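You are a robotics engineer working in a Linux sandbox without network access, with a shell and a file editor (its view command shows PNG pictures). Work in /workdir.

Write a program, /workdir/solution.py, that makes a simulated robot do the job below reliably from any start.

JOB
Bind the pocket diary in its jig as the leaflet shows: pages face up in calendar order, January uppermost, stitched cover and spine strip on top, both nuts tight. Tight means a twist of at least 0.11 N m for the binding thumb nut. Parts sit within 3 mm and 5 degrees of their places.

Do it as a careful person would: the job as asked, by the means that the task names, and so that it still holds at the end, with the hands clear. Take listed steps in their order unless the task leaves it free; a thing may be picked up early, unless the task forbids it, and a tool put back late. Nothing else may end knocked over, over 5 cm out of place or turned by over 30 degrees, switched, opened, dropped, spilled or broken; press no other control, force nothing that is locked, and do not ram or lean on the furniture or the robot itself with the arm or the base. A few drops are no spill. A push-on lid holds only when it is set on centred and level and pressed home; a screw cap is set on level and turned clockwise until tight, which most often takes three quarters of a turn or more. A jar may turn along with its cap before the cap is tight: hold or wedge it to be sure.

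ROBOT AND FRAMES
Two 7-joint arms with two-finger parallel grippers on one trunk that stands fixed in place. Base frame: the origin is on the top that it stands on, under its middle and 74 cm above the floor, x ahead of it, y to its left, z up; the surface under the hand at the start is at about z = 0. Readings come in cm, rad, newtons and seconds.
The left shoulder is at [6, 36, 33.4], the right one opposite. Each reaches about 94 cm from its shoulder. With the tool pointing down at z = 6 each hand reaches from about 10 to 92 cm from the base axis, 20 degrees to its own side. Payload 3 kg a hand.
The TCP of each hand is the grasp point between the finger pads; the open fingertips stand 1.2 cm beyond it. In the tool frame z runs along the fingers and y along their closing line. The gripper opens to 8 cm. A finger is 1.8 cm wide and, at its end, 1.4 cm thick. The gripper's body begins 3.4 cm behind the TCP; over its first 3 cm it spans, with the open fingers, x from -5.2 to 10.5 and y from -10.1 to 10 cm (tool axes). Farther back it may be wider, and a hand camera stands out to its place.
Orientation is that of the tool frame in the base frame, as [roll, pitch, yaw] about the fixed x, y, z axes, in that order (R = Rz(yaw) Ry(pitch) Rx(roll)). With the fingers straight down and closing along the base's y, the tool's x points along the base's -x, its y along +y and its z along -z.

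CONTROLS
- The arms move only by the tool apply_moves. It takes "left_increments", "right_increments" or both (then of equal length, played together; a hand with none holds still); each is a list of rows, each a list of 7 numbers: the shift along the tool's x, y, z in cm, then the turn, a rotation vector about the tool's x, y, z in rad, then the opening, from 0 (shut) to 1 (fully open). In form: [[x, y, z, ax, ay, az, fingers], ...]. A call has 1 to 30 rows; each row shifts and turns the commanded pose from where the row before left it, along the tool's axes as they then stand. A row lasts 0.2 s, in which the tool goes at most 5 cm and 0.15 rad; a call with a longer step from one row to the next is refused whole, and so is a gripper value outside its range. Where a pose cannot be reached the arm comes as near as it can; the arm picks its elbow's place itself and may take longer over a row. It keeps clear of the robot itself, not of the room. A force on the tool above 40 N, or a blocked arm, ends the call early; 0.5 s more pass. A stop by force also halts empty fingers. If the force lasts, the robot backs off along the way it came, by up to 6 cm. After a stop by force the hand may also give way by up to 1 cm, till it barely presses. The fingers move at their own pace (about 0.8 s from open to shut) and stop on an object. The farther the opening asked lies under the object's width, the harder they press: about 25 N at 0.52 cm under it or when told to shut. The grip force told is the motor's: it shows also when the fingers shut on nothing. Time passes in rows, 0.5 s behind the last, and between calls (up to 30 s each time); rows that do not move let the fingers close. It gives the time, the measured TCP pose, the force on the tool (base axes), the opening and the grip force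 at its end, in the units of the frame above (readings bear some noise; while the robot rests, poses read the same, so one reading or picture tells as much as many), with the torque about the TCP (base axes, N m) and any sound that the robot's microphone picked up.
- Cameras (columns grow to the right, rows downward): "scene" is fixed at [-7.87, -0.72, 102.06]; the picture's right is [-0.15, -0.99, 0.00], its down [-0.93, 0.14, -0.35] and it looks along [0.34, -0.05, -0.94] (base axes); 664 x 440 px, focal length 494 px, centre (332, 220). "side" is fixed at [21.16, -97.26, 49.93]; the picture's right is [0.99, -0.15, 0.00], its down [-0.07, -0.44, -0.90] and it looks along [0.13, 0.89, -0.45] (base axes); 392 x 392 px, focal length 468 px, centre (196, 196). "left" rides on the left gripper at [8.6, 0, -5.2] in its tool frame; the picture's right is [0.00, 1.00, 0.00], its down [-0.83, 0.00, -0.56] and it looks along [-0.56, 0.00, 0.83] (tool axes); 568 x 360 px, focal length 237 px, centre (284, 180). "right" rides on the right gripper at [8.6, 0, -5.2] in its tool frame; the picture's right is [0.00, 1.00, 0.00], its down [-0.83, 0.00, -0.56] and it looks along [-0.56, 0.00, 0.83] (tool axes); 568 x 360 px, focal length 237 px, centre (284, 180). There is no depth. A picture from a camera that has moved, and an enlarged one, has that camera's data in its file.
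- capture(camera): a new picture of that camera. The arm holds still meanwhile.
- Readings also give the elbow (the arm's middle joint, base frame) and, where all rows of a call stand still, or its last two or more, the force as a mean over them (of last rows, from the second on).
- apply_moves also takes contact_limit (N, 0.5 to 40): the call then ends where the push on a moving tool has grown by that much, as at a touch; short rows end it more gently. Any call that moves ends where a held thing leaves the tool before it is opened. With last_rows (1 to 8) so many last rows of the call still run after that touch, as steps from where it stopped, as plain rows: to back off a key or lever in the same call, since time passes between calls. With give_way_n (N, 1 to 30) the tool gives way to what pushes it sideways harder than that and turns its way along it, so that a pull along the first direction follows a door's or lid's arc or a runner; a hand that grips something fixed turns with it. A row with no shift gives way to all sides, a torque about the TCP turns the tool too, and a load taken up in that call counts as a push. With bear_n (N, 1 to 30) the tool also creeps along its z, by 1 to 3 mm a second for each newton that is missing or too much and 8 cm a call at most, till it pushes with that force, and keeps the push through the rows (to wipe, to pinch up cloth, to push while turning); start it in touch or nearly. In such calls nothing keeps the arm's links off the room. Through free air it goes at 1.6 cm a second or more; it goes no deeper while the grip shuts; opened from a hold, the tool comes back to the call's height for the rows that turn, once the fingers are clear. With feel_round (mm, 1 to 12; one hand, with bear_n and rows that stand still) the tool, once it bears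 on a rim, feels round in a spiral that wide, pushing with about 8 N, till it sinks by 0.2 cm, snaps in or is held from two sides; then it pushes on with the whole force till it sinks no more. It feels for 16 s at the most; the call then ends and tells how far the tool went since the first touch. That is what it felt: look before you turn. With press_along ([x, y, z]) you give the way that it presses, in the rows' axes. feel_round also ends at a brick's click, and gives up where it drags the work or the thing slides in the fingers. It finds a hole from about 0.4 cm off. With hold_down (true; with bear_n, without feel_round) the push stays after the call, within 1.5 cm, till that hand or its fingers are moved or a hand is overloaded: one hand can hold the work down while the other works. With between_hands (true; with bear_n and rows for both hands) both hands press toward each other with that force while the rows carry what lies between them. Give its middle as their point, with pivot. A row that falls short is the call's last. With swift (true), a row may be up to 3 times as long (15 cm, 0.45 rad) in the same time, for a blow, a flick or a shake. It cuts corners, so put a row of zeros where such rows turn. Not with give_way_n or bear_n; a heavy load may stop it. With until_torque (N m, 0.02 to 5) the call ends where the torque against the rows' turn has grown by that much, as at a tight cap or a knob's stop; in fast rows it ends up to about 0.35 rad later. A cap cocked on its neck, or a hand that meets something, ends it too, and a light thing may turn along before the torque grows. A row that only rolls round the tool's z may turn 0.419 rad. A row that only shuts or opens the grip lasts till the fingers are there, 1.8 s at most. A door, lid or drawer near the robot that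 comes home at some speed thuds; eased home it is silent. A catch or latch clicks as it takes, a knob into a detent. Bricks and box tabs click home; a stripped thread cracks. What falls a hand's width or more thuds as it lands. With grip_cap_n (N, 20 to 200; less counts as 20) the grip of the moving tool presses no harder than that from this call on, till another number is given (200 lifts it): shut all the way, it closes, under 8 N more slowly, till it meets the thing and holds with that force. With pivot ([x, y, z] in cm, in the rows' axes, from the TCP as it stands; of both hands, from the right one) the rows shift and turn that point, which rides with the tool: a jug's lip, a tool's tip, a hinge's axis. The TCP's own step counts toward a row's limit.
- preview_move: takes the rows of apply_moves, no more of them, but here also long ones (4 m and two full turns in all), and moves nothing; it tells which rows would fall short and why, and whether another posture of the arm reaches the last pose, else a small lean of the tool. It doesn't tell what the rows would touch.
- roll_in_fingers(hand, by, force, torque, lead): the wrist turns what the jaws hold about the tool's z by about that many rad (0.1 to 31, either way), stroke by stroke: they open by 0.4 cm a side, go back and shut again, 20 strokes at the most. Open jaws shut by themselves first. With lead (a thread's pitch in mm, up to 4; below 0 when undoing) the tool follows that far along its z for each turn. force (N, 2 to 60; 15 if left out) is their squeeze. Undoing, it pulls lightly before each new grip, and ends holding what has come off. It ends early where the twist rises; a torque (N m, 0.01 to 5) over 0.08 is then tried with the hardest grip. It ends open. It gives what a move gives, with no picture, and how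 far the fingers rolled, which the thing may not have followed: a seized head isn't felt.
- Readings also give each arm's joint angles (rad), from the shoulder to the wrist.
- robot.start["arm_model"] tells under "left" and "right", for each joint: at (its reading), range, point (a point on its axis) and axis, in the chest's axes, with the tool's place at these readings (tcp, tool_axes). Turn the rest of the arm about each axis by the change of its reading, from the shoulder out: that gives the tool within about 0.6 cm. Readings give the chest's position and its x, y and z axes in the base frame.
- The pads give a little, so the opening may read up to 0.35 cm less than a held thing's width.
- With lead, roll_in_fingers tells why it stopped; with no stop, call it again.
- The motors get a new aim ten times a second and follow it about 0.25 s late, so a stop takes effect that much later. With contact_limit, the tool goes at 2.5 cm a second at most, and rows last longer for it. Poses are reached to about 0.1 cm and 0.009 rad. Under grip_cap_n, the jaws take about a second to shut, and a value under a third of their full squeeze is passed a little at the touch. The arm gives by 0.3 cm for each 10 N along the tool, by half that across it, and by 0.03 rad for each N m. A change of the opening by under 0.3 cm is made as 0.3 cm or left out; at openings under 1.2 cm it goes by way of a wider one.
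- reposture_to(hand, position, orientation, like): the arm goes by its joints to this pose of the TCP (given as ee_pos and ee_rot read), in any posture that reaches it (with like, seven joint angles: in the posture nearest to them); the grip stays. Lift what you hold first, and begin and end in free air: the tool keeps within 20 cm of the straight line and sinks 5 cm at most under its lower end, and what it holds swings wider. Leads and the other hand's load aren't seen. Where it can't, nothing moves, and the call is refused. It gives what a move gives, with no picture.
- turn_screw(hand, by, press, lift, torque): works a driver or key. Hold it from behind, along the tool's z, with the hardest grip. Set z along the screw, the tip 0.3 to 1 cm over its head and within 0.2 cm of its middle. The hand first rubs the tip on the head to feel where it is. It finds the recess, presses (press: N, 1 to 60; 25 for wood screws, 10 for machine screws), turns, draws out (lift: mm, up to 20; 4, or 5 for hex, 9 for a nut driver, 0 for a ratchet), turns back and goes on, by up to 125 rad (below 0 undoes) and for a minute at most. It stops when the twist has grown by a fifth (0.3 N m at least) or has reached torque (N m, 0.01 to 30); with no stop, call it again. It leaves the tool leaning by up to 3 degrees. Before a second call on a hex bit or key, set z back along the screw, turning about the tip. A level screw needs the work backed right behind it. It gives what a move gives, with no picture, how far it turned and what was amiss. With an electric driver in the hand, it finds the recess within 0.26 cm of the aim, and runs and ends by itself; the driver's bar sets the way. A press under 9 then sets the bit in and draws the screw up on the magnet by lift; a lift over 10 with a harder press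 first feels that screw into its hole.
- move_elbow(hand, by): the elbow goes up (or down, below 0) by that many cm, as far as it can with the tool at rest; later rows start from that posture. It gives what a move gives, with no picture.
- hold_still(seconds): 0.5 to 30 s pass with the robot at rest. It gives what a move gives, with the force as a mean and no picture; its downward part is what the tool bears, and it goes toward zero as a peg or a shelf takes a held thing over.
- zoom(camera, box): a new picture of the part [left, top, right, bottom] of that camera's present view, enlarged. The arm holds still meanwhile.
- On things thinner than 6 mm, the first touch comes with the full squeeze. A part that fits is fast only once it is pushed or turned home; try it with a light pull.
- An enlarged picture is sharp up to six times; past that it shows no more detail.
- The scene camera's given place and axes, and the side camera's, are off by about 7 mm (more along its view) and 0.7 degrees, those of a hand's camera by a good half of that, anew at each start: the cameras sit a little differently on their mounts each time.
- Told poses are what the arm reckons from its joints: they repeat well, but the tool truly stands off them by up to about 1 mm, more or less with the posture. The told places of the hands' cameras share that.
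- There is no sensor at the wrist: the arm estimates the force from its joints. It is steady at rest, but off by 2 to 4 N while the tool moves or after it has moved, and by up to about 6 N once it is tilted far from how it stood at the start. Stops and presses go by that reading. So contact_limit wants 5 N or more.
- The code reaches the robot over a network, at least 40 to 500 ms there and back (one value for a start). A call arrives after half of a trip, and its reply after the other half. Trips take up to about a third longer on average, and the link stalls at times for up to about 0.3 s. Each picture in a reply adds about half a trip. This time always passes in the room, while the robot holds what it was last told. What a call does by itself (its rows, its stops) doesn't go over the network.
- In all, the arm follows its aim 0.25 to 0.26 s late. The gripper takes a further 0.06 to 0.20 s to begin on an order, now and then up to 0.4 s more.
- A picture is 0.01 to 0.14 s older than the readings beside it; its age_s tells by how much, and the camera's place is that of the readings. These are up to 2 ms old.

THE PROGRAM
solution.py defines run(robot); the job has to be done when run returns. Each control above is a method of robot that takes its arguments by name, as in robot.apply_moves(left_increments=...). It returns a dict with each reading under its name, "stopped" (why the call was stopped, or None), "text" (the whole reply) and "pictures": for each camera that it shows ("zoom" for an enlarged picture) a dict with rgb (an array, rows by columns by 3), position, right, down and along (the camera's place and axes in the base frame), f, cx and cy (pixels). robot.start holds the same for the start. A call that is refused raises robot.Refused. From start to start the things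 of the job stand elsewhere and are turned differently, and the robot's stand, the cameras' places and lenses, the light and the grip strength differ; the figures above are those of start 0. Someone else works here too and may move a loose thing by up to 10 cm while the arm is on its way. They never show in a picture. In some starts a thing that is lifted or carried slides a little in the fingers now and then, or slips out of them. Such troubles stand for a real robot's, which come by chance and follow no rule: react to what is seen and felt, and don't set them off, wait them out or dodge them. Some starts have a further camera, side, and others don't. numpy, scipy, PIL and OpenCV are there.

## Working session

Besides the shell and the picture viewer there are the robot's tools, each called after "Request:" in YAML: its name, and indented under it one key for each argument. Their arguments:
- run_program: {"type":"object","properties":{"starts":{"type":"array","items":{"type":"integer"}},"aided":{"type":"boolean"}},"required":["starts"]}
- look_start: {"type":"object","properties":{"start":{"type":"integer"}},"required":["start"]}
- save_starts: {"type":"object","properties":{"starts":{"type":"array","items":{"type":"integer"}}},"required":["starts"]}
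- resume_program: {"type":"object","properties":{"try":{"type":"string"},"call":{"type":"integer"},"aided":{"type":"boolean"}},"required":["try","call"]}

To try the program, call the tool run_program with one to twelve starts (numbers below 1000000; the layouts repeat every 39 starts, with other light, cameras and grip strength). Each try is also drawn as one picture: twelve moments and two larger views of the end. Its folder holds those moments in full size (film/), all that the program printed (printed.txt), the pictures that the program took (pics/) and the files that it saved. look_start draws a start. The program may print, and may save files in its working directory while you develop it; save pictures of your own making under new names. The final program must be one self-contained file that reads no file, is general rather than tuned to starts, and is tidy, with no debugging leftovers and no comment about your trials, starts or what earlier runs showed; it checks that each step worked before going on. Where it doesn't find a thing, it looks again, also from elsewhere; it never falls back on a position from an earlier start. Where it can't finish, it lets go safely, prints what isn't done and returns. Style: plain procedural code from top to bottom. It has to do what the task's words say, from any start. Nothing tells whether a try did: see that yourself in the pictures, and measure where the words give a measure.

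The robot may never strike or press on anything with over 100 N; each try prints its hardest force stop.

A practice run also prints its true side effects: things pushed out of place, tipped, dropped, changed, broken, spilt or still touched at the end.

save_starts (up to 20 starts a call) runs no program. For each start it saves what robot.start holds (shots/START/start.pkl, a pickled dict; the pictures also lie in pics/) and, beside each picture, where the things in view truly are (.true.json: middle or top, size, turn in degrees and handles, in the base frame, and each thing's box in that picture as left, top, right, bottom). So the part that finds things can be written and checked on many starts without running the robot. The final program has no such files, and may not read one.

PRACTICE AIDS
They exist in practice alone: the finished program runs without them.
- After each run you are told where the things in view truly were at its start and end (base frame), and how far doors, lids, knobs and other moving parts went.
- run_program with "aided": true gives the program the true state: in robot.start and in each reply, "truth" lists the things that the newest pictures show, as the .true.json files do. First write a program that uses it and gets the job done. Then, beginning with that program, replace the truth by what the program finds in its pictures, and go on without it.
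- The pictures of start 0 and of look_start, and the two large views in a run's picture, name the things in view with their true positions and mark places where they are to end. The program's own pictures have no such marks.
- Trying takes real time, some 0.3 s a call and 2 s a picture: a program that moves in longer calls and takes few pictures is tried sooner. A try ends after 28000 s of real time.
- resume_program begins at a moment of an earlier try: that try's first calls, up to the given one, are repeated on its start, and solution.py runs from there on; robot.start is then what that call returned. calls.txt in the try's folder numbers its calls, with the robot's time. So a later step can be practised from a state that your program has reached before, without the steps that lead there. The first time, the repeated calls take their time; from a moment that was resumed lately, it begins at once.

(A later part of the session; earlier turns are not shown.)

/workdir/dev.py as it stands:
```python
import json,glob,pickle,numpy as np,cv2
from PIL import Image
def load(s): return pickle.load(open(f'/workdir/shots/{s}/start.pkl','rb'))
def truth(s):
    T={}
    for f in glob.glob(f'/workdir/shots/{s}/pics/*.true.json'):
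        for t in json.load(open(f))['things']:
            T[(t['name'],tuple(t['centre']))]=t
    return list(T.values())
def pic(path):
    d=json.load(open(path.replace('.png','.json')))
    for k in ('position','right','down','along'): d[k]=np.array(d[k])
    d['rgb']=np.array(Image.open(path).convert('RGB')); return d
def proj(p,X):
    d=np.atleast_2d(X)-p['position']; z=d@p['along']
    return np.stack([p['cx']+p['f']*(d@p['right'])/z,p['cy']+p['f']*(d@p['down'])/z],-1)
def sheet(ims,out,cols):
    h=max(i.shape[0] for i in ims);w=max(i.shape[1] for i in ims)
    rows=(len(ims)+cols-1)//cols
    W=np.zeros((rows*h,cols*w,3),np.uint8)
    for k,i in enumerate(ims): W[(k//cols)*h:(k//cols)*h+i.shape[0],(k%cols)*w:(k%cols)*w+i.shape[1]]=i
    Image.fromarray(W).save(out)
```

View /workdir/view/a.png

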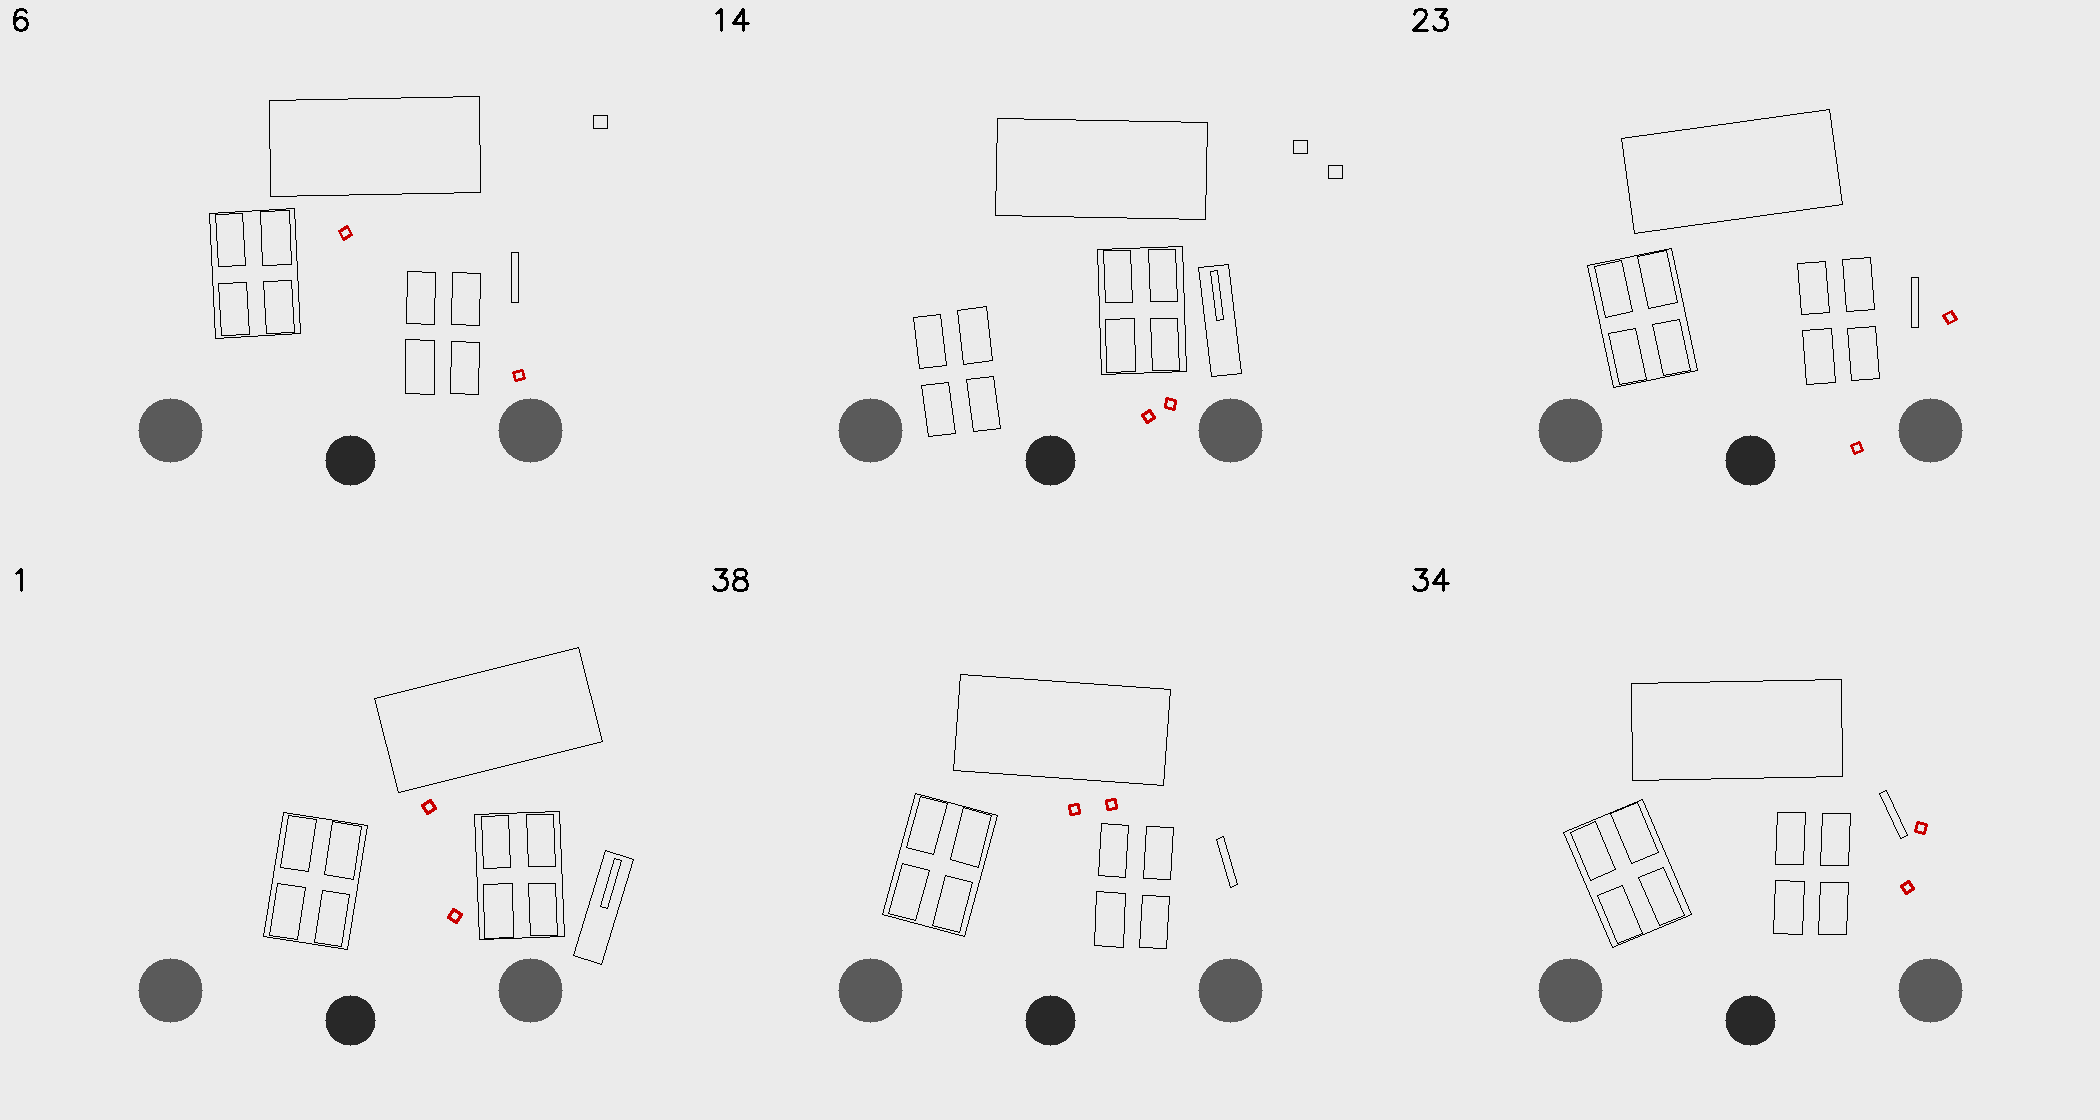

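```bash
cd /workdir; ls; echo; cat src/vis.py; echo ------; cat vdev.py
```

```text
CL0.npy
CR0.npy
dev.py
exp
g1.py
g2.py
g3.py
g4.py
g5.py
grid.py
layouts.json
mL0.npy
mont.py
pics
runs
shots
solution.py
src
start0
stats1.py
t0.py
t1.py
t2.py
t3.py
vdev.py
view

import cv2
import numpy as np
from numpy.linalg import inv, norm
from scipy.ndimage import uniform_filter1d
from scipy.spatial.transform import Rotation

# Colours as log(R/G), log(B/G) and log brightness relative to the table mat, then their tolerances.
COLOURS = {
    'mat': (0, 0, -.2, .1, .12, 1.2),
    'wood': (.4, -.28, -.1, .13, .14, .8),
    'steel': (.13, .11, .1, .14, .17, 1.2),
    'back cover': (.19, .02, .2, .1, .12, .7),
    'purple': (.36, .58, -.15, .17, .22, 1),
    'orange': (.62, -.46, -.15, .14, .2, 1),
    'blue': (-.2, .45, -.1, .17, .2, 1),
    'yellow': (.26, -.72, -.05, .14, .24, 1),
    'green': (-.23, -.29, -.1, .15, .17, 1),
    'pink': (.59, .32, 0, .16, .17, 1),
    'front cover': (.18, .03, .2, .1, .12, .7),
    'strip': (.64, -.08, -.8, .15, .17, .9),
    'nut': (.42, -.7, -.4, .25, .42, 1.4)}


def frame(position, rotation=np.eye(3)):
    pose = np.eye(4)
    pose[:3, :3], pose[:3, 3] = rotation, position
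    return pose


def shift(x=0., y=0., z=0., rx=0., ry=0., rz=0.):
    return frame([x, y, z], Rotation.from_rotvec([rx, ry, rz]).as_matrix())


def carry(pose, points):
    return np.asarray(points) @ pose[:3, :3].T + pose[:3, 3]


def block(length, width, low, high):
    return np.array([[x * length / 2, y * width / 2, z] for x in (-1, 1) for y in (-1, 1) for z in (low, high)])


def lathe(profile, x=0., y=0.):
    turn = np.linspace(0, 2 * np.pi, 32, endpoint=False)
    return np.vstack([np.c_[x + r * np.cos(turn), y + r * np.sin(turn), np.full(32, z)] for r, z in profile])


def pixels(view, points):
    """Array indices (column, row) of points given in the camera's frame."""
    return points[..., :2] / np.maximum(points[..., 2:], .5) * view['f'] + view['centre']


def sample(image, at):
    return cv2.remap(image, at[..., 0].astype(np.float32), at[..., 1].astype(np.float32), cv2.INTER_LINEAR)


def chroma(rgb):
    logs = np.log(rgb + 4)
    return np.stack([logs[..., 0] - logs[..., 1], logs[..., 2] - logs[..., 1], logs.mean(-1)], -1)


def mat_colour(rgb):
    """The commonest greenish colour of a picture."""
    tones = chroma(cv2.blur(rgb, (3, 3))).reshape(-1, 3)
    tones = tones[tones[:, 2] > 3.6]
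    counts, a, b = np.histogram2d(tones[:, 0], tones[:, 1], 60, [[-.4, .0], [-.45, .0]])
    i, j = np.unravel_index(cv2.GaussianBlur(counts, (0, 0), 2).argmax(), counts.shape)
    return np.median(tones[np.hypot(tones[:, 0] - a[i], tones[:, 1] - b[j]) < .05], 0)


def likeness(view, rgb, colour):
    tone = np.array(COLOURS[colour])
    return 1 / (1 + (((chroma(rgb) - view['mat'] - tone[:3]) / tone[3:]) ** 2).sum(-1) ** 2)


def outline(view, solid, to_camera):
    """Points along the silhouette of a convex solid, with their pixels and outward normals."""
    corners = pixels(view, carry(to_camera, solid))
    hull = cv2.convexHull(corners.astype(np.float32), returnPoints=False)[:, 0]
    hull = np.r_[hull, hull[0]]
    sides = np.diff(corners[hull], axis=0)
    lengths = norm(sides, axis=1) + 1e-9
    along = np.r_[0, np.cumsum(lengths)]
    steps = np.linspace(0, along[-1], int(np.clip(along[-1] / 5, 12, 200)), endpoint=False)
    points = np.stack([np.interp(steps, along, c) for c in solid[hull].T], 1)
    normals = (sides[:, ::-1] * [1, -1] / lengths[:, None])[np.searchsorted(along, steps, 'right') - 1]
    return points, pixels(view, carry(to_camera, points)), normals


def find_edges(view, solid, colour, to_camera, reach):
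    """Search across a solid's expected outline for the step from its colour to another."""
    points, at, normals = outline(view, solid, to_camera)
    clear = sample(view['clear'], at[None])[0] > .99
    points, at, normals = points[clear], at[clear], normals[clear]
    if not clear.any():
        return points, at, normals, np.zeros(0)
    steps = np.arange(-reach - 5, reach + 5.1, .5)
    line = at[:, None] + steps[:, None] * normals[:, None]
    rgb = np.mean([sample(view['rgb'], line + k * normals[:, None, ::-1] * [1, -1]) for k in (-2, -1, 0, 1, 2)], 0)
    slope = norm(np.gradient(uniform_filter1d(rgb, 3, axis=1), axis=1), axis=2)
    inside = likeness(view, uniform_filter1d(rgb, 4, axis=1), colour)
    drop = np.clip(np.roll(inside, 6, 1) - np.roll(inside, -6, 1), 0, 1)
    peak = (slope >= np.roll(slope, 1, 1)) & (slope >= np.roll(slope, -1, 1)) & (abs(steps) <= reach)
    score = drop * np.sqrt(slope) * peak * (sample(view['clear'], line) > .99)
    row, best = np.arange(len(at)), score.argmax(1)
    before, top, after = (slope[row, np.clip(best + k, 0, len(steps) - 1)] for k in (-1, 0, 1))
    offset = steps[best] + .25 * np.clip((after - before) / (2 * top - before - after + 1e-6), -1, 1)
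    weight = (score[row, best] > 0) * np.clip(drop[row, best] / .4, 0, 1) ** 2
    return points, at + offset[:, None] * normals, normals, weight


def fit(views, model, place, slack, reaches=(20, 10, 5, 3)):
    """Find the numbers x, each about as large as its slack, with which place(x, view) lays the model's
    outlines on the pictures. Also gives the share of those outlines that the pictures confirm."""
    slack = np.maximum(slack, 1e-6)
    x = np.zeros(len(slack))
    for reach in reaches:
        edges = [[np.concatenate(part) for part in zip(*[find_edges(v, *solid, place(x, v), reach) for solid in model])]
                 for v in views]
        weight = np.concatenate([e[3] for e in edges])

        def misfit(x):
            return np.concatenate([((pixels(v, carry(place(x, v), points)) - at) * normals).sum(1)
                                   for v, (points, at, normals, _) in zip(views, edges)])

        for scale in (1, .5, .3, .2, .2):
            miss = misfit(x)
            slopes = np.stack([misfit(x + d) - miss for d in np.diag(slack) * 1e-3], 1) * 1e3
            trust = weight / (1 + (miss / (scale * reach)) ** 2) ** 2 / (.2 * reach + .9) ** 2
            x = x - slack * np.linalg.solve(slopes.T * trust @ slopes + np.eye(len(x)), slopes.T @ (trust * miss) + x / slack)
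    return x, float(np.sum(weight * (abs(misfit(x)) < 1.5)) / max(len(weight), 12))
------
import pickle,glob,sys
exec(open('src/vis.py').read())
from dev import *
np.set_printoptions(precision=3,suppress=True,linewidth=200)
FING=[np.array([[x,y,z] for x in(-1,1) for y,z in[(0,1.25),(1.6,1.25),(0,-1),(1.6,-1)]]),np.array([[x,y,z] for x in(-1.1,1.1) for y,z in[(.7,-.8),(1.7,1),(3.5,-3.4),(2,-3.4)]])]
def mkview(p,C=np.eye(4),mat=None):
    if isinstance(p,str): p=pickle.load(open(p,'rb'))
    rgb=p['rgb'].astype(np.float32); R=Rotation.from_matrix(np.array([p['right'],p['down'],p['along']]).T).as_matrix()
    v=dict(rgb=rgb,f=p['f'],centre=np.array([p['cx'],p['cy']])-.5,told=frame(p['position'],R),truth=p.get('truth'))
    v['camera']=v['told']@C; v['mat']=mat_colour(rgb) if mat is None else mat
    clear=np.zeros(rgb.shape[:2],np.float32); clear[3:-3,3:-3]=1
    if 'tool' in p:
        v['tool']=frame(*p['tool'])
        for s in(-1,1):
            for F in FING:
                uv=pixels(v,carry(inv(v['camera'])@v['tool'],(F+[0,p['width']/2-.15,0])*[1,s,1]))
                cv2.fillConvexPoly(clear,cv2.convexHull(uv.astype(np.int32)),0)
    v['clear']=clear
    return v
def draw(v,model,T,reach=3,k=2):
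    im=cv2.resize((v['rgb']*(.7+.3*v['clear'][...,None])).astype(np.uint8),None,fx=k,fy=k,interpolation=cv2.INTER_CUBIC)
    for s,c in model:
        for u in outline(v,s,T)[1]: cv2.circle(im,tuple(np.round((u+.5)*k-.5).astype(int).tolist()),0,(0,255,255),-1)
        P,at,n,w=find_edges(v,s,c,T,reach)
        for u,ww in zip(at,w):
            if ww>.3: cv2.circle(im,tuple(np.round((u+.5)*k-.5).astype(int).tolist()),1,(255,0,0),-1)
    return im
```

```bash
cd /workdir; cat dev.py; echo -----; cat exp/lib.py; echo -----; cat exp/e5a.py; echo -----; cat exp/e6a.py; echo ----; cat exp/kin.py; echo ----; cat grid.py
```

```text
import json,glob,pickle,numpy as np,cv2
from PIL import Image
def load(s): return pickle.load(open(f'/workdir/shots/{s}/start.pkl','rb'))
def truth(s):
    T={}
    for f in glob.glob(f'/workdir/shots/{s}/pics/*.true.json'):
        for t in json.load(open(f))['things']:
            T[(t['name'],tuple(t['centre']))]=t
    return list(T.values())
def pic(path):
    d=json.load(open(path.replace('.png','.json')))
    for k in ('position','right','down','along'): d[k]=np.array(d[k])
    d['rgb']=np.array(Image.open(path).convert('RGB')); return d
def proj(p,X):
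    d=np.atleast_2d(X)-p['position']; z=d@p['along']
    return np.stack([p['cx']+p['f']*(d@p['right'])/z,p['cy']+p['f']*(d@p['down'])/z],-1)
def sheet(ims,out,cols):
    h=max(i.shape[0] for i in ims);w=max(i.shape[1] for i in ims)
    rows=(len(ims)+cols-1)//cols
    W=np.zeros((rows*h,cols*w,3),np.uint8)
    for k,i in enumerate(ims): W[(k//cols)*h:(k//cols)*h+i.shape[0],(k%cols)*w:(k%cols)*w+i.shape[1]]=i
    Image.fromarray(W).save(out)
-----
import numpy as np, pickle, cv2
from scipy.spatial.transform import Rotation as Rot
from PIL import Image
S={}
def pose(h):
    r=S['last']; return np.array(r[h+'_ee_pos']), Rot.from_euler('xyz',r[h+'_ee_rot']).as_matrix()
def down(yaw,tilt=0): return Rot.from_euler('z',yaw,degrees=True).as_matrix()@Rot.from_euler('y',tilt,degrees=True).as_matrix()@np.diag([-1.,1,-1])
def init(robot):
    S['robot']=robot; S['last']=robot.start; S['log']=[]; S['g']={h:min(1,robot.start[h+'_width']/8) for h in('left','right')}
def brief(r,h):
    p,R=pose(h); e=Rot.from_matrix(R@np.diag([-1.,1,-1])).as_euler('xyz',degrees=True)
    extra=[l for l in r['text'].split('\n') if not l.startswith(('left_','right_','chest','clock')) and 'joints allow' not in l]
    return f"t={r['clock']} {h} p={p} e={e.round(2)} F={r[h+'_force']} T={r[h+'_wrist_torque']} w={r[h+'_width']} gf={r[h+'_gripper_force']} {extra} {r['stopped'] or ''}"
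def call(name,h,quiet=False,**k):
    r=getattr(S['robot'],name)(**k); S['last']=r
    if not quiet: print(name[:6],brief(r,h))
    return r
def rows_to(h,p,R,g,step=4,turn=.14,n=None):
    p0,R0=pose(h); p=np.array(p,float)
    rv=Rot.from_matrix(R0.T@R).as_rotvec()
    n=n or int(max(np.linalg.norm(p-p0)/step,np.linalg.norm(rv)/turn))+1
    rows=[];Rc=R0
    for i in range(n):
        rows.append([float(v) for v in list(Rc.T@(p-p0)/n)+list(rv/n)+[g]]); Rc=Rc@Rot.from_rotvec(rv/n).as_matrix()
    return rows
def go(h,p,R,g=None,step=4,turn=.14,still=0,quiet=False,**k):
    if g is not None: S['g'][h]=g
    g=S['g'][h]
    rows=rows_to(h,p,R,g,step,turn)+[[0,0,0,0,0,0,g]]*still
    for i in range(0,len(rows),30):
        r=call('apply_moves',h,quiet,**{h+'_increments':rows[i:i+30]},**k)
        if r['stopped']: break
    return r
def grip(h,g,n=1,**k):
    S['g'][h]=g
    return call('apply_moves',h,**{h+'_increments':[[0,0,0,0,0,0,g]]*n},**k)
def snap(h,name,box=None):
    r=S['robot'].zoom(camera=h,box=[int(b) for b in box]) if box is not None else S['robot'].capture(camera=h)
    p=r['pictures']['zoom' if box is not None else h]
    if h in('left','right'):
        p['tool']=pose(h); p['hand']=h; p['q']=S['last'][h+'_joint angles']; p['width']=S['last'][h+'_width']
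    p['truth']=r.get('truth')
    pickle.dump(p,open(f'x_{name}.pkl','wb')); Image.fromarray(p['rgb']).save(f'x_{name}.png')
    return p
CAMP=np.array([8.65,0,-5.27]); CAMR=np.array([[0,1,0],[-.8269,0,-.5624],[-.5624,0,.8269]])
def px(h,X):
    p,R=pose(h); d=CAMR@(R.T@(np.array(X)-p)-CAMP); return np.array([284+236.9*d[0]/d[2],180+236.9*d[1]/d[2]])
def zoomat(h,name,X,k):
    u,v=px(h,X); w,hh=284/k,180/k
    u=np.clip(u,w,568-w); v=np.clip(v,hh,360-hh)
    return snap(h,name,[u-w,v-hh,u+w,v+hh])
-----
BASE={'left':np.array([6,36.]),'right':np.array([6,-36.])}; SG={'left':-1,'right':1}
def az(h,p): return np.degrees(np.arctan2(p[1]-BASE[h][1],p[0]-BASE[h][0]))
def unwrap(h,p,yaw): return az(h,p)+SG[h]*((SG[h]*(yaw-az(h,p))+135)%360-135)
def route(h,a,b,step=12,turn=60):
    a=np.array(a,float);b=np.array(b,float); n=int(max(np.linalg.norm(b[:3]-a[:3])/step,abs(b[3]-a[3])/turn))+1
    ra,rb=[np.linalg.norm(v[:2]-BASE[h]) for v in(a,b)]; out=[]
    for i in range(1,n+1):
        v=a+(b-a)*i/n; r=np.linalg.norm(v[:2]-BASE[h]); least=min(34,ra+(rb-ra)*i/n+10*np.sin(np.pi*i/n)) if min(ra,rb)>0 else 0
        if r<least: v[:2]=BASE[h]+(v[:2]-BASE[h])*least/r
        out.append(v)
    return out
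def chain(h,way):
    p0,R0=pose(h); rows=[]; a=[*p0,-SG[h]*75,0]
    for w in way:
        w=[*w[:3],unwrap(h,w,w[3]),w[4]]
        for v in route(h,a,w,18,90):
            p,R=v[:3],down(v[3],v[4]); rows.append([float(x) for x in list(R0.T@(p-p0))+list(Rot.from_matrix(R0.T@R).as_rotvec())+[1]]); p0,R0=p,R
        a=w
    try: return S['robot'].preview_move(**{h+'_increments':rows})['text']
    except S['robot'].Refused as e: return str(e)
-----
J=np.array([31.62,-4.99]); BED=2.6
BASE={'left':np.array([6,36.]),'right':np.array([6,-36.])}
def settle(h,p,R,n=3,tol=.06):
    for i in range(n):
        p0,R0=pose(h)
        if np.linalg.norm(p0-p)<tol and Rot.from_matrix(R0.T@R).magnitude()<.007: break
        go(h,p,R,still=1,quiet=True)
    print('  settled',brief(S['last'],h))
def dz(h,d,step=.5,**k):
    p,R=pose(h); n=int(abs(d)/step)+1
    return call('apply_moves',h,**{h+'_increments':[[*map(float,R.T@[0,0,d/n]),0,0,0,S['g'][h]]]*n},**k)
def show(h,name,only=''):
    p=snap(h,name)
    for t in p['truth'] or []:
        if np.linalg.norm(np.array(t['centre'][:2])-J)<6 and only in t['name']: print('     ',t['name'],t['centre'],t['yaw'],t['tilt'])
def park(h):
    sg=1 if h=='left' else -1
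    p,R=pose(h)
    go(h,[40,sg*36,24],down(0),quiet=True)
    call('reposture_to',h,True,hand=h,position=[19,sg*84,36],orientation=[float(v) for v in Rot.from_matrix(down(sg*75)).as_euler('xyz')],like=[-1.3,0,0,2.1,0,1.1,0])
def use(h):
    if S.get('h')==h: return
    if S.get('h'): park(S['h'])
    sg=1 if h=='left' else -1
    S['h']=h; go(h,[36,sg*60,28],down(sg*30),quiet=True); go(h,[40,sg*30,18],down(0),quiet=True);go(h,[*J,14],down(0),quiet=True)
----
ARM={}
def frame(p,R=np.eye(3)):
    T=np.eye(4); T[:3,:3]=R; T[:3,3]=p; return T
def build_arm(start,hand):
    m=start['arm_model'][hand]
    P=np.array(m['point'])+start['chest position']; A=np.array(m['axis']); A/=np.linalg.norm(A,axis=1)[:,None]
    tool=frame(np.array(m['tcp'])+start['chest position'],Rot.from_matrix(np.array(m['tool_axes']).T).as_matrix())
    sh,el,wr=P[1],P[3],P[4]; up=(P[2]-sh)/np.linalg.norm(P[2]-sh); fore=A[4]*np.sign(A[4]@(wr-el)); foot=sh*[1,1,0]
    balls=[(0,foot+[0,0,4],7.5),(0,foot+[-7,0,4],9)]+[(0,foot+[0,0,z],6.2) for z in(13,20,27)]
    balls+=[(1,sh+k*A[1],6.3) for k in(-6.5,0,6.5)]+[(2,sh+k*up,6) for k in(10,17,24)]
    balls+=[(3,el+k*A[3],6) for k in(-5.5,0,5.5)]+[(4,wr-k*fore,6) for k in(33,26,19)]
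    balls+=[(5,wr-11*fore+k*A[5],4.5) for k in(-4.5,4.5)]+[(5,wr+k*A[5],5.2) for k in(-5,5)]
    balls+=[(7,(tool@[x,y,z,1])[:3],r) for x,y,z,r in[(0,0,-26,4.6),(0,0,-20,4.8),(0,0,-14,4.6),(0,-7,-6.5,3.6),(0,0,-6.5,3.6),(0,7,-6.5,3.6),(8.3,0,-5.8,2.5),(0,0,-1,2)]]
    ARM[hand]=dict(at=np.array(m['at']),lim=np.array(m['range']).T,P=P,A=A,tool=tool,link=np.array([b[0] for b in balls]),C=np.array([b[1] for b in balls]),r=np.array([b[2] for b in balls]))
def links(hand,Q):
    a=ARM[hand]; Q=np.atleast_2d(Q); F=[np.tile(np.eye(4),(len(Q),1,1))]
    for j in range(7):
        M=F[0].copy(); M[:,:3,:3]=Rot.from_rotvec(np.outer(Q[:,j]-a['at'][j],a['A'][j])).as_matrix(); M[:,:3,3]=a['P'][j]-M[:,:3,:3]@a['P'][j]
        F.append(F[-1]@M)
    return np.stack(F,1)
def ik(hand,T,Q,steps=40):
    a=ARM[hand]; Q=np.array(Q,float); lo,hi=a['lim']
    for _ in range(steps):
        F=links(hand,Q); tool=F[:,7]@a['tool']
        e=np.c_[T[...,:3,3]-tool[:,:3,3],12.5*np.cross(tool[:,:3,:3],T[...,:3,:3],axis=-2).sum(-1)]
        ax=np.einsum('njab,jb->nja',F[:,:7,:3,:3],a['A']); pt=np.einsum('njab,jb->nja',F[:,:7,:3,:3],a['P'])+F[:,:7,:3,3]
        J=np.concatenate([np.cross(ax,tool[:,None,:3,3]-pt),25*ax],2)
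        for _ in range(2):
            dq=(J@np.linalg.solve(J.transpose(0,2,1)@J+2*np.eye(6),e[...,None]))[...,0]
            J=J*~(((Q<=lo+.021)&(dq<0))|((Q>=hi-.021)&(dq>0)))[...,None]
        Q=np.clip(Q+dq/np.maximum(1,np.abs(dq).max(1,keepdims=True)/.5),lo+.02,hi-.02)
    return Q,(np.linalg.norm(e,axis=1)<.1)&(np.abs(tool-T).max((1,2))<.2)
def balls(hand,Q):
    a=ARM[hand]; F=links(hand,Q)[:,a['link']]
    return np.einsum('nkab,kb->nka',F[...,:3,:3],a['C'])+F[...,:3,3]
MAST=np.array([[0,0,3,5],[0,0,8,4]]+[[x,0,12,3] for x in(4.5,0,-5,-10)]+[[-.18*(z-12),0,z,2.5] for z in range(16,100,5)])
def clearance(hand,Q,other_q):
    a=ARM[hand]; C=balls(hand,Q); oh='left' if hand=='right' else 'right'
    def gap(X,r,Y,s): return (np.linalg.norm(X[:,:,None]-Y[...,None,:,:],axis=-1)-r[:,None]-s).min((1,2))
    far=a['link']>=5; near=a['link']<=2; mv=a['link']>=2
    return np.minimum.reduce([gap(C[:,far],a['r'][far],C[:,near],a['r'][near]),gap(C[:,mv],a['r'][mv],balls(oh,other_q)[0],ARM[oh]['r']),gap(C[:,mv],a['r'][mv],MAST[:,:3],MAST[:,3])])
def postures(hand,T,other_q,n=150):
    lo,hi=ARM[hand]['lim']; Q,ok=ik(hand,T,np.random.default_rng(0).uniform(lo,hi,(n,7)))
    Q=Q[ok]
    if not len(Q): return Q,np.array([]),np.array([])
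    return Q,clearance(hand,Q,other_q),np.minimum(Q-lo,hi-Q).min(1)
----
import sys
from PIL import Image
def grid(files,out,cols=2,scale=1):
    ims=[Image.open(f).convert('RGB') for f in files]
    if scale!=1: ims=[i.resize((int(i.width*scale),int(i.height*scale)),Image.LANCZOS) for i in ims]
    w=max(i.width for i in ims);h=max(i.height for i in ims)
    rows=(len(ims)+cols-1)//cols
    W=Image.new('RGB',(w*cols,h*rows))
    for k,i in enumerate(ims): W.paste(i,((k%cols)*w,(k//cols)*h))
    W.save(out)
if __name__=='__main__':
    grid(sys.argv[4:],sys.argv[1],int(sys.argv[2]),float(sys.argv[3]))
```

```bash
cd /workdir; cat exp/e9.py; echo ----; cat t1.py; echo ----; cat t2.py; echo ---; cat t3.py; ls exp runs shots/0 shots/0/pics; python3 -c "
import json
L=json.load(open('layouts.json'))
print(L['0'])
"
```

```text
HARD=[(1,'purp',[22.1,-38.6,2.2],2),(4,'bind',[9.4,-23.1,.6],0),(6,'bind',[16.9,-33.8,.6],0),(14,'oran',[10.1,22.3,2.2],7),(14,'bind',[11.2,-24.1,.6],0),(20,'bind',[6.2,-22.6,.6],0),(23,'bind',[2.4,-21.4,.6],0),(18,'bind',[20.1,-28.3,.6],0)]
def run(robot):
    init(robot)
    h='left'
    for tilt in(0,40,48,55,-12,-18,-24):
        go(h,[40,46,8],down(0,tilt),g=.4,quiet=True); go(h,[40,46,4.5],down(0,tilt),quiet=True)
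        go(h,[40,46,.5],down(0,tilt),step=.2,contact_limit=6); print(tilt,'finger corner',1.2*np.cos(np.radians(tilt))+.9*abs(np.sin(np.radians(tilt))))
        if tilt in(55,-24): snap('scene','t%d'%tilt)
    go(h,[40,46,20],down(0))
    for h in('left','right'):
        sg=-SG[h]
        r=call('reposture_to',h,hand=h,position=[19,sg*84,36],orientation=[float(v) for v in Rot.from_matrix(down(sg*75)).as_euler('xyz')],like=[-1.3,0,0,2.1,0,1.1,0])
    for s,n,c,y in HARD:
        out=[]
        for h in('left','right'):
            own=np.linalg.norm(np.array(c[:2])-BASE[h])<30
            near=min(BASE,key=lambda k:np.linalg.norm(np.array(c[:2])-BASE[k])); a=az(near,c)
            for tilt in((40,48,55) if own else(-10,-18,48)):
                ok=[]
                for yaw,off in([(a+(180 if tilt<0 else 0)+d,0) for d in range(-60,61,15)] if n=='bind' else[(y+(180 if tilt<0 else 0),o) for o in(0,2,3.8)]):
                    z=c[2]+.8; R=down(yaw,tilt); P=np.array(c[:2]+[z])+off*np.array([np.cos(np.radians(y)),np.sin(np.radians(y)),0]); up=P-R[:,2]*3
                    away=np.array([np.cos(np.radians(a)),np.sin(np.radians(a))]) if n=='bind' else np.array([1,0])
                    o=up[:2]+away*8; o2=np.array([max(o[0]+8,30),o[1]])
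                    t=chain(h,[[*o2,12,yaw,tilt],[*o,8,yaw,tilt],[*up,yaw,tilt],[*P,yaw,tilt]])
                    if 'every row' in t: ok.append((int(yaw),off) if off else int(yaw))
                    last=t
                out.append(f'{h[0]}{tilt}:{ok}' if ok else '')
        print(s,n,c,*[o for o in out if o])
----
import pickle,glob,sys
exec(open('src/vis.py').read())
from dev import *
def matcol(rgb):
    F=chroma(cv2.blur(rgb.astype(np.float32),(3,3))).reshape(-1,3)
    F=F[(F[:,2]>3.6)&(F[:,0]<-.02)&(F[:,1]<0)]
    H,ea,eb=np.histogram2d(F[:,0],F[:,1],60,[[-.6,0],[-.6,0]]); H=cv2.GaussianBlur(H,(0,0),1.5)
    i,j=np.unravel_index(H.argmax(),H.shape); near=np.hypot(F[:,0]-ea[i]-.005,F[:,1]-eb[j]-.005)<.05
    return np.median(F[near],0)
for f,pts in[('runs/005_start0/x_jig0.pkl',{'wood':(285,45),'wood2':(285,130),'screw':(217,44),'screw2':(355,44),'brown':(180,120),'brown2':(450,130),'cream':(485,190),'front':(125,60),'blue':(145,170),'green':(40,170),'yellow':(510,60),'finger':(120,320),'pad':(165,280),'leaf':(290,320),'post':(540,182)}),
  ('runs/011_start0/x_spine2.pkl',{'strip':(278,200),'strip2':(278,320),'rest':(250,70),'board':(480,30),'nut':(45,75),'nut2':(487,168),'leaf':(520,230)}),
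  ('runs/011_start0/x_spine5.pkl',{'strip':(143,180),'purple':(100,160),'wood':(112,40),'screw':(33,42),'screw2':(190,42),'post':(143,140),'rest':(380,150)}),
  ('runs/010_start0/x_orange0.pkl',{'orange':(285,200)}),('runs/010_start0/x_pink0.pkl',{'pink':(285,200)})]:
    p=pickle.load(open(f,'rb')); m=matcol(p['rgb']); F=chroma(cv2.blur(p['rgb'].astype(np.float32),(3,3)))-m
    print(f,m.round(2),{k:F[y,x].round(2).tolist() for k,(x,y) in pts.items()})
----
from vdev import *
r=pickle.load(open('runs/004_start0/x_nutz.pkl','rb')); print(r.keys(), r['pictures'].keys()); p=r['pictures']['zoom']; print(p['position'],p['f'])
r0=pickle.load(open('runs/004_start0/x_nut.pkl','rb')); print(r0['pictures'].keys())
# right camera from the jig in the physics runs
J0=shift(31.6,-5,0)
JIG=[(block(16.94,11.94,0,.88),'wood')]+[(lathe([(.35,1),(.35,1.1)],a*7.4,b*4.8),'steel') for a in(-1,1) for b in(-1,1)]
V=[mkview(f'runs/011_start0/x_{n}.pkl') for n in('purple5','spine5','n3','purple3','spine3')]
def pl(x,v): return inv(v['told']@shift(*x[:6]))@J0@shift(x[6],x[7],0,0,0,x[8])
x,sh=fit(V,JIG,pl,np.array([.3]*3+[.01]*3+[.1,.1,.01])); print(x,sh); C=shift(*x[:6]); np.save('CR0.npy',C)
mat=V[0]['mat']
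NUT=lathe([(.8,0),(.88,.08),(.88,.92),(.8,1),(.6,1.14),(.3,1.23),(.01,1.25)])
out=[]
for v,pose in[(mkview(p,C,mat),shift(47.4,-21.9,0)),(mkview(p,C,mat),shift(38.3,-49.5,0)),(mkview('runs/011_start0/x_n0.pkl',C,mat),shift(47.4,-21.9,0)),(mkview('runs/011_start0/x_n2.pkl',C,mat),None),(mkview('runs/016_start0/x_z.pkl',C,mat),shift(28.3,-3.1,6))]:
    if pose is None: pose=shift(*v['tool'][:2,3],v['tool'][2,3]-1.38)
    def pl(x,v): return inv(v['camera'])@pose@shift(*x[:3],x[3],x[4])@np.diag([1+x[5],1+x[5],1+x[6],1])
    x,sh=fit([v],[(NUT,'nut')],pl,np.array([.5,.5,0,0,0,.1,.1]),(40,20,10,5,3)); print(x,sh)
    if sh>0: out.append(draw(v,[(NUT,'nut')],pl(x,v)))
sheet(out,'view/a.png',2)
---
from dev import *
L=json.load(open('layouts.json'))
print(type(L), (L[6] if isinstance(L,list) else L['6']).keys() if isinstance((L[6] if isinstance(L,list) else L['6']),dict) else '')
ims=[]
for s in(6,14,23,1,38,34):
    im=np.full((560,700,3),235,np.uint8); k=5
    def P(x,y): return (int(350-y*k),int(460-x*k))
    for b in(36,-36): cv2.circle(im,P(6,b),int(6.5*k),(90,90,90),-1)
    cv2.circle(im,P(0,0),5*k,(40,40,40),-1)
    l=L[s] if isinstance(L,list) else L[str(s)]
    th=l['things'] if isinstance(l,dict) and 'things' in l else truth(s)
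    for t in sorted(truth(s),key=lambda t:-t['size'][0]*t['size'][1]):
        a=np.radians(t['yaw']); R=np.array([[np.cos(a),-np.sin(a)],[np.sin(a),np.cos(a)]])
        c=np.array([[-1,-1],[1,-1],[1,1],[-1,1]])*t['size'][:2]/2@R.T+t['centre'][:2]
        cv2.polylines(im,[np.array([P(*v) for v in c])],True,(200,0,0) if 'nut' in t['name'] else(0,0,0),2 if 'nut' in t['name'] else 1)
    cv2.putText(im,str(s),(10,30),0,1,(0,0,0),2); ims.append(im)
sheet(ims,'view/a.png',3)
exp:
e2.py
e3.py
e4.py
e5.py
e5a.py
e6.py
e6a.py
e7.py
e8.py
e9.py
kin.py
lib.py

runs:
002_start1
004_start0
005_start0
006_start0
007_start0
008_start0
009_start0
010_start0
011_start0
012_start0
013_start0
014_start0
015_start0
016_start0
017_start0
018_start0

shots/0:
pics
start.pkl

shots/0/pics:
000_left.json
000_left.png
000_left.true.json
000_right.json
000_right.png
000_right.true.json
000_scene.json
000_scene.png
000_scene.true.json
000_side.json
000_side.png
000_side.true.json
{'jig': [[31.9, -4.5], 0], 'things': [['back cover', [37.4, 14.1, 4.1], -80.0], ['purple page block', [22.3, -26.4, 2.2], -89.0], ['orange page block', [22.2, 20.5, 2.2], -80.0], ['blue page block', [35.9, -17.2, 2.2], -89.0], ['yellow page block', [23.9, 11.6, 2.2], -80.0], ['green page block', [36.1, -26.2, 2.2], -89.0], ['pink page block', [35.8, 23.0, 2.2], -80.0], ['stitched front cover', [22.1, -17.4, 2.2], -89.0], ['spine strip', [37.3, -37.5, 1.8], -97.0], ['binding thumb nut', [47.4, -21.9, 0.6], -172.0], ['binding thumb nut', [38.3, -49.5, 0.6], -27.0]]}
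```

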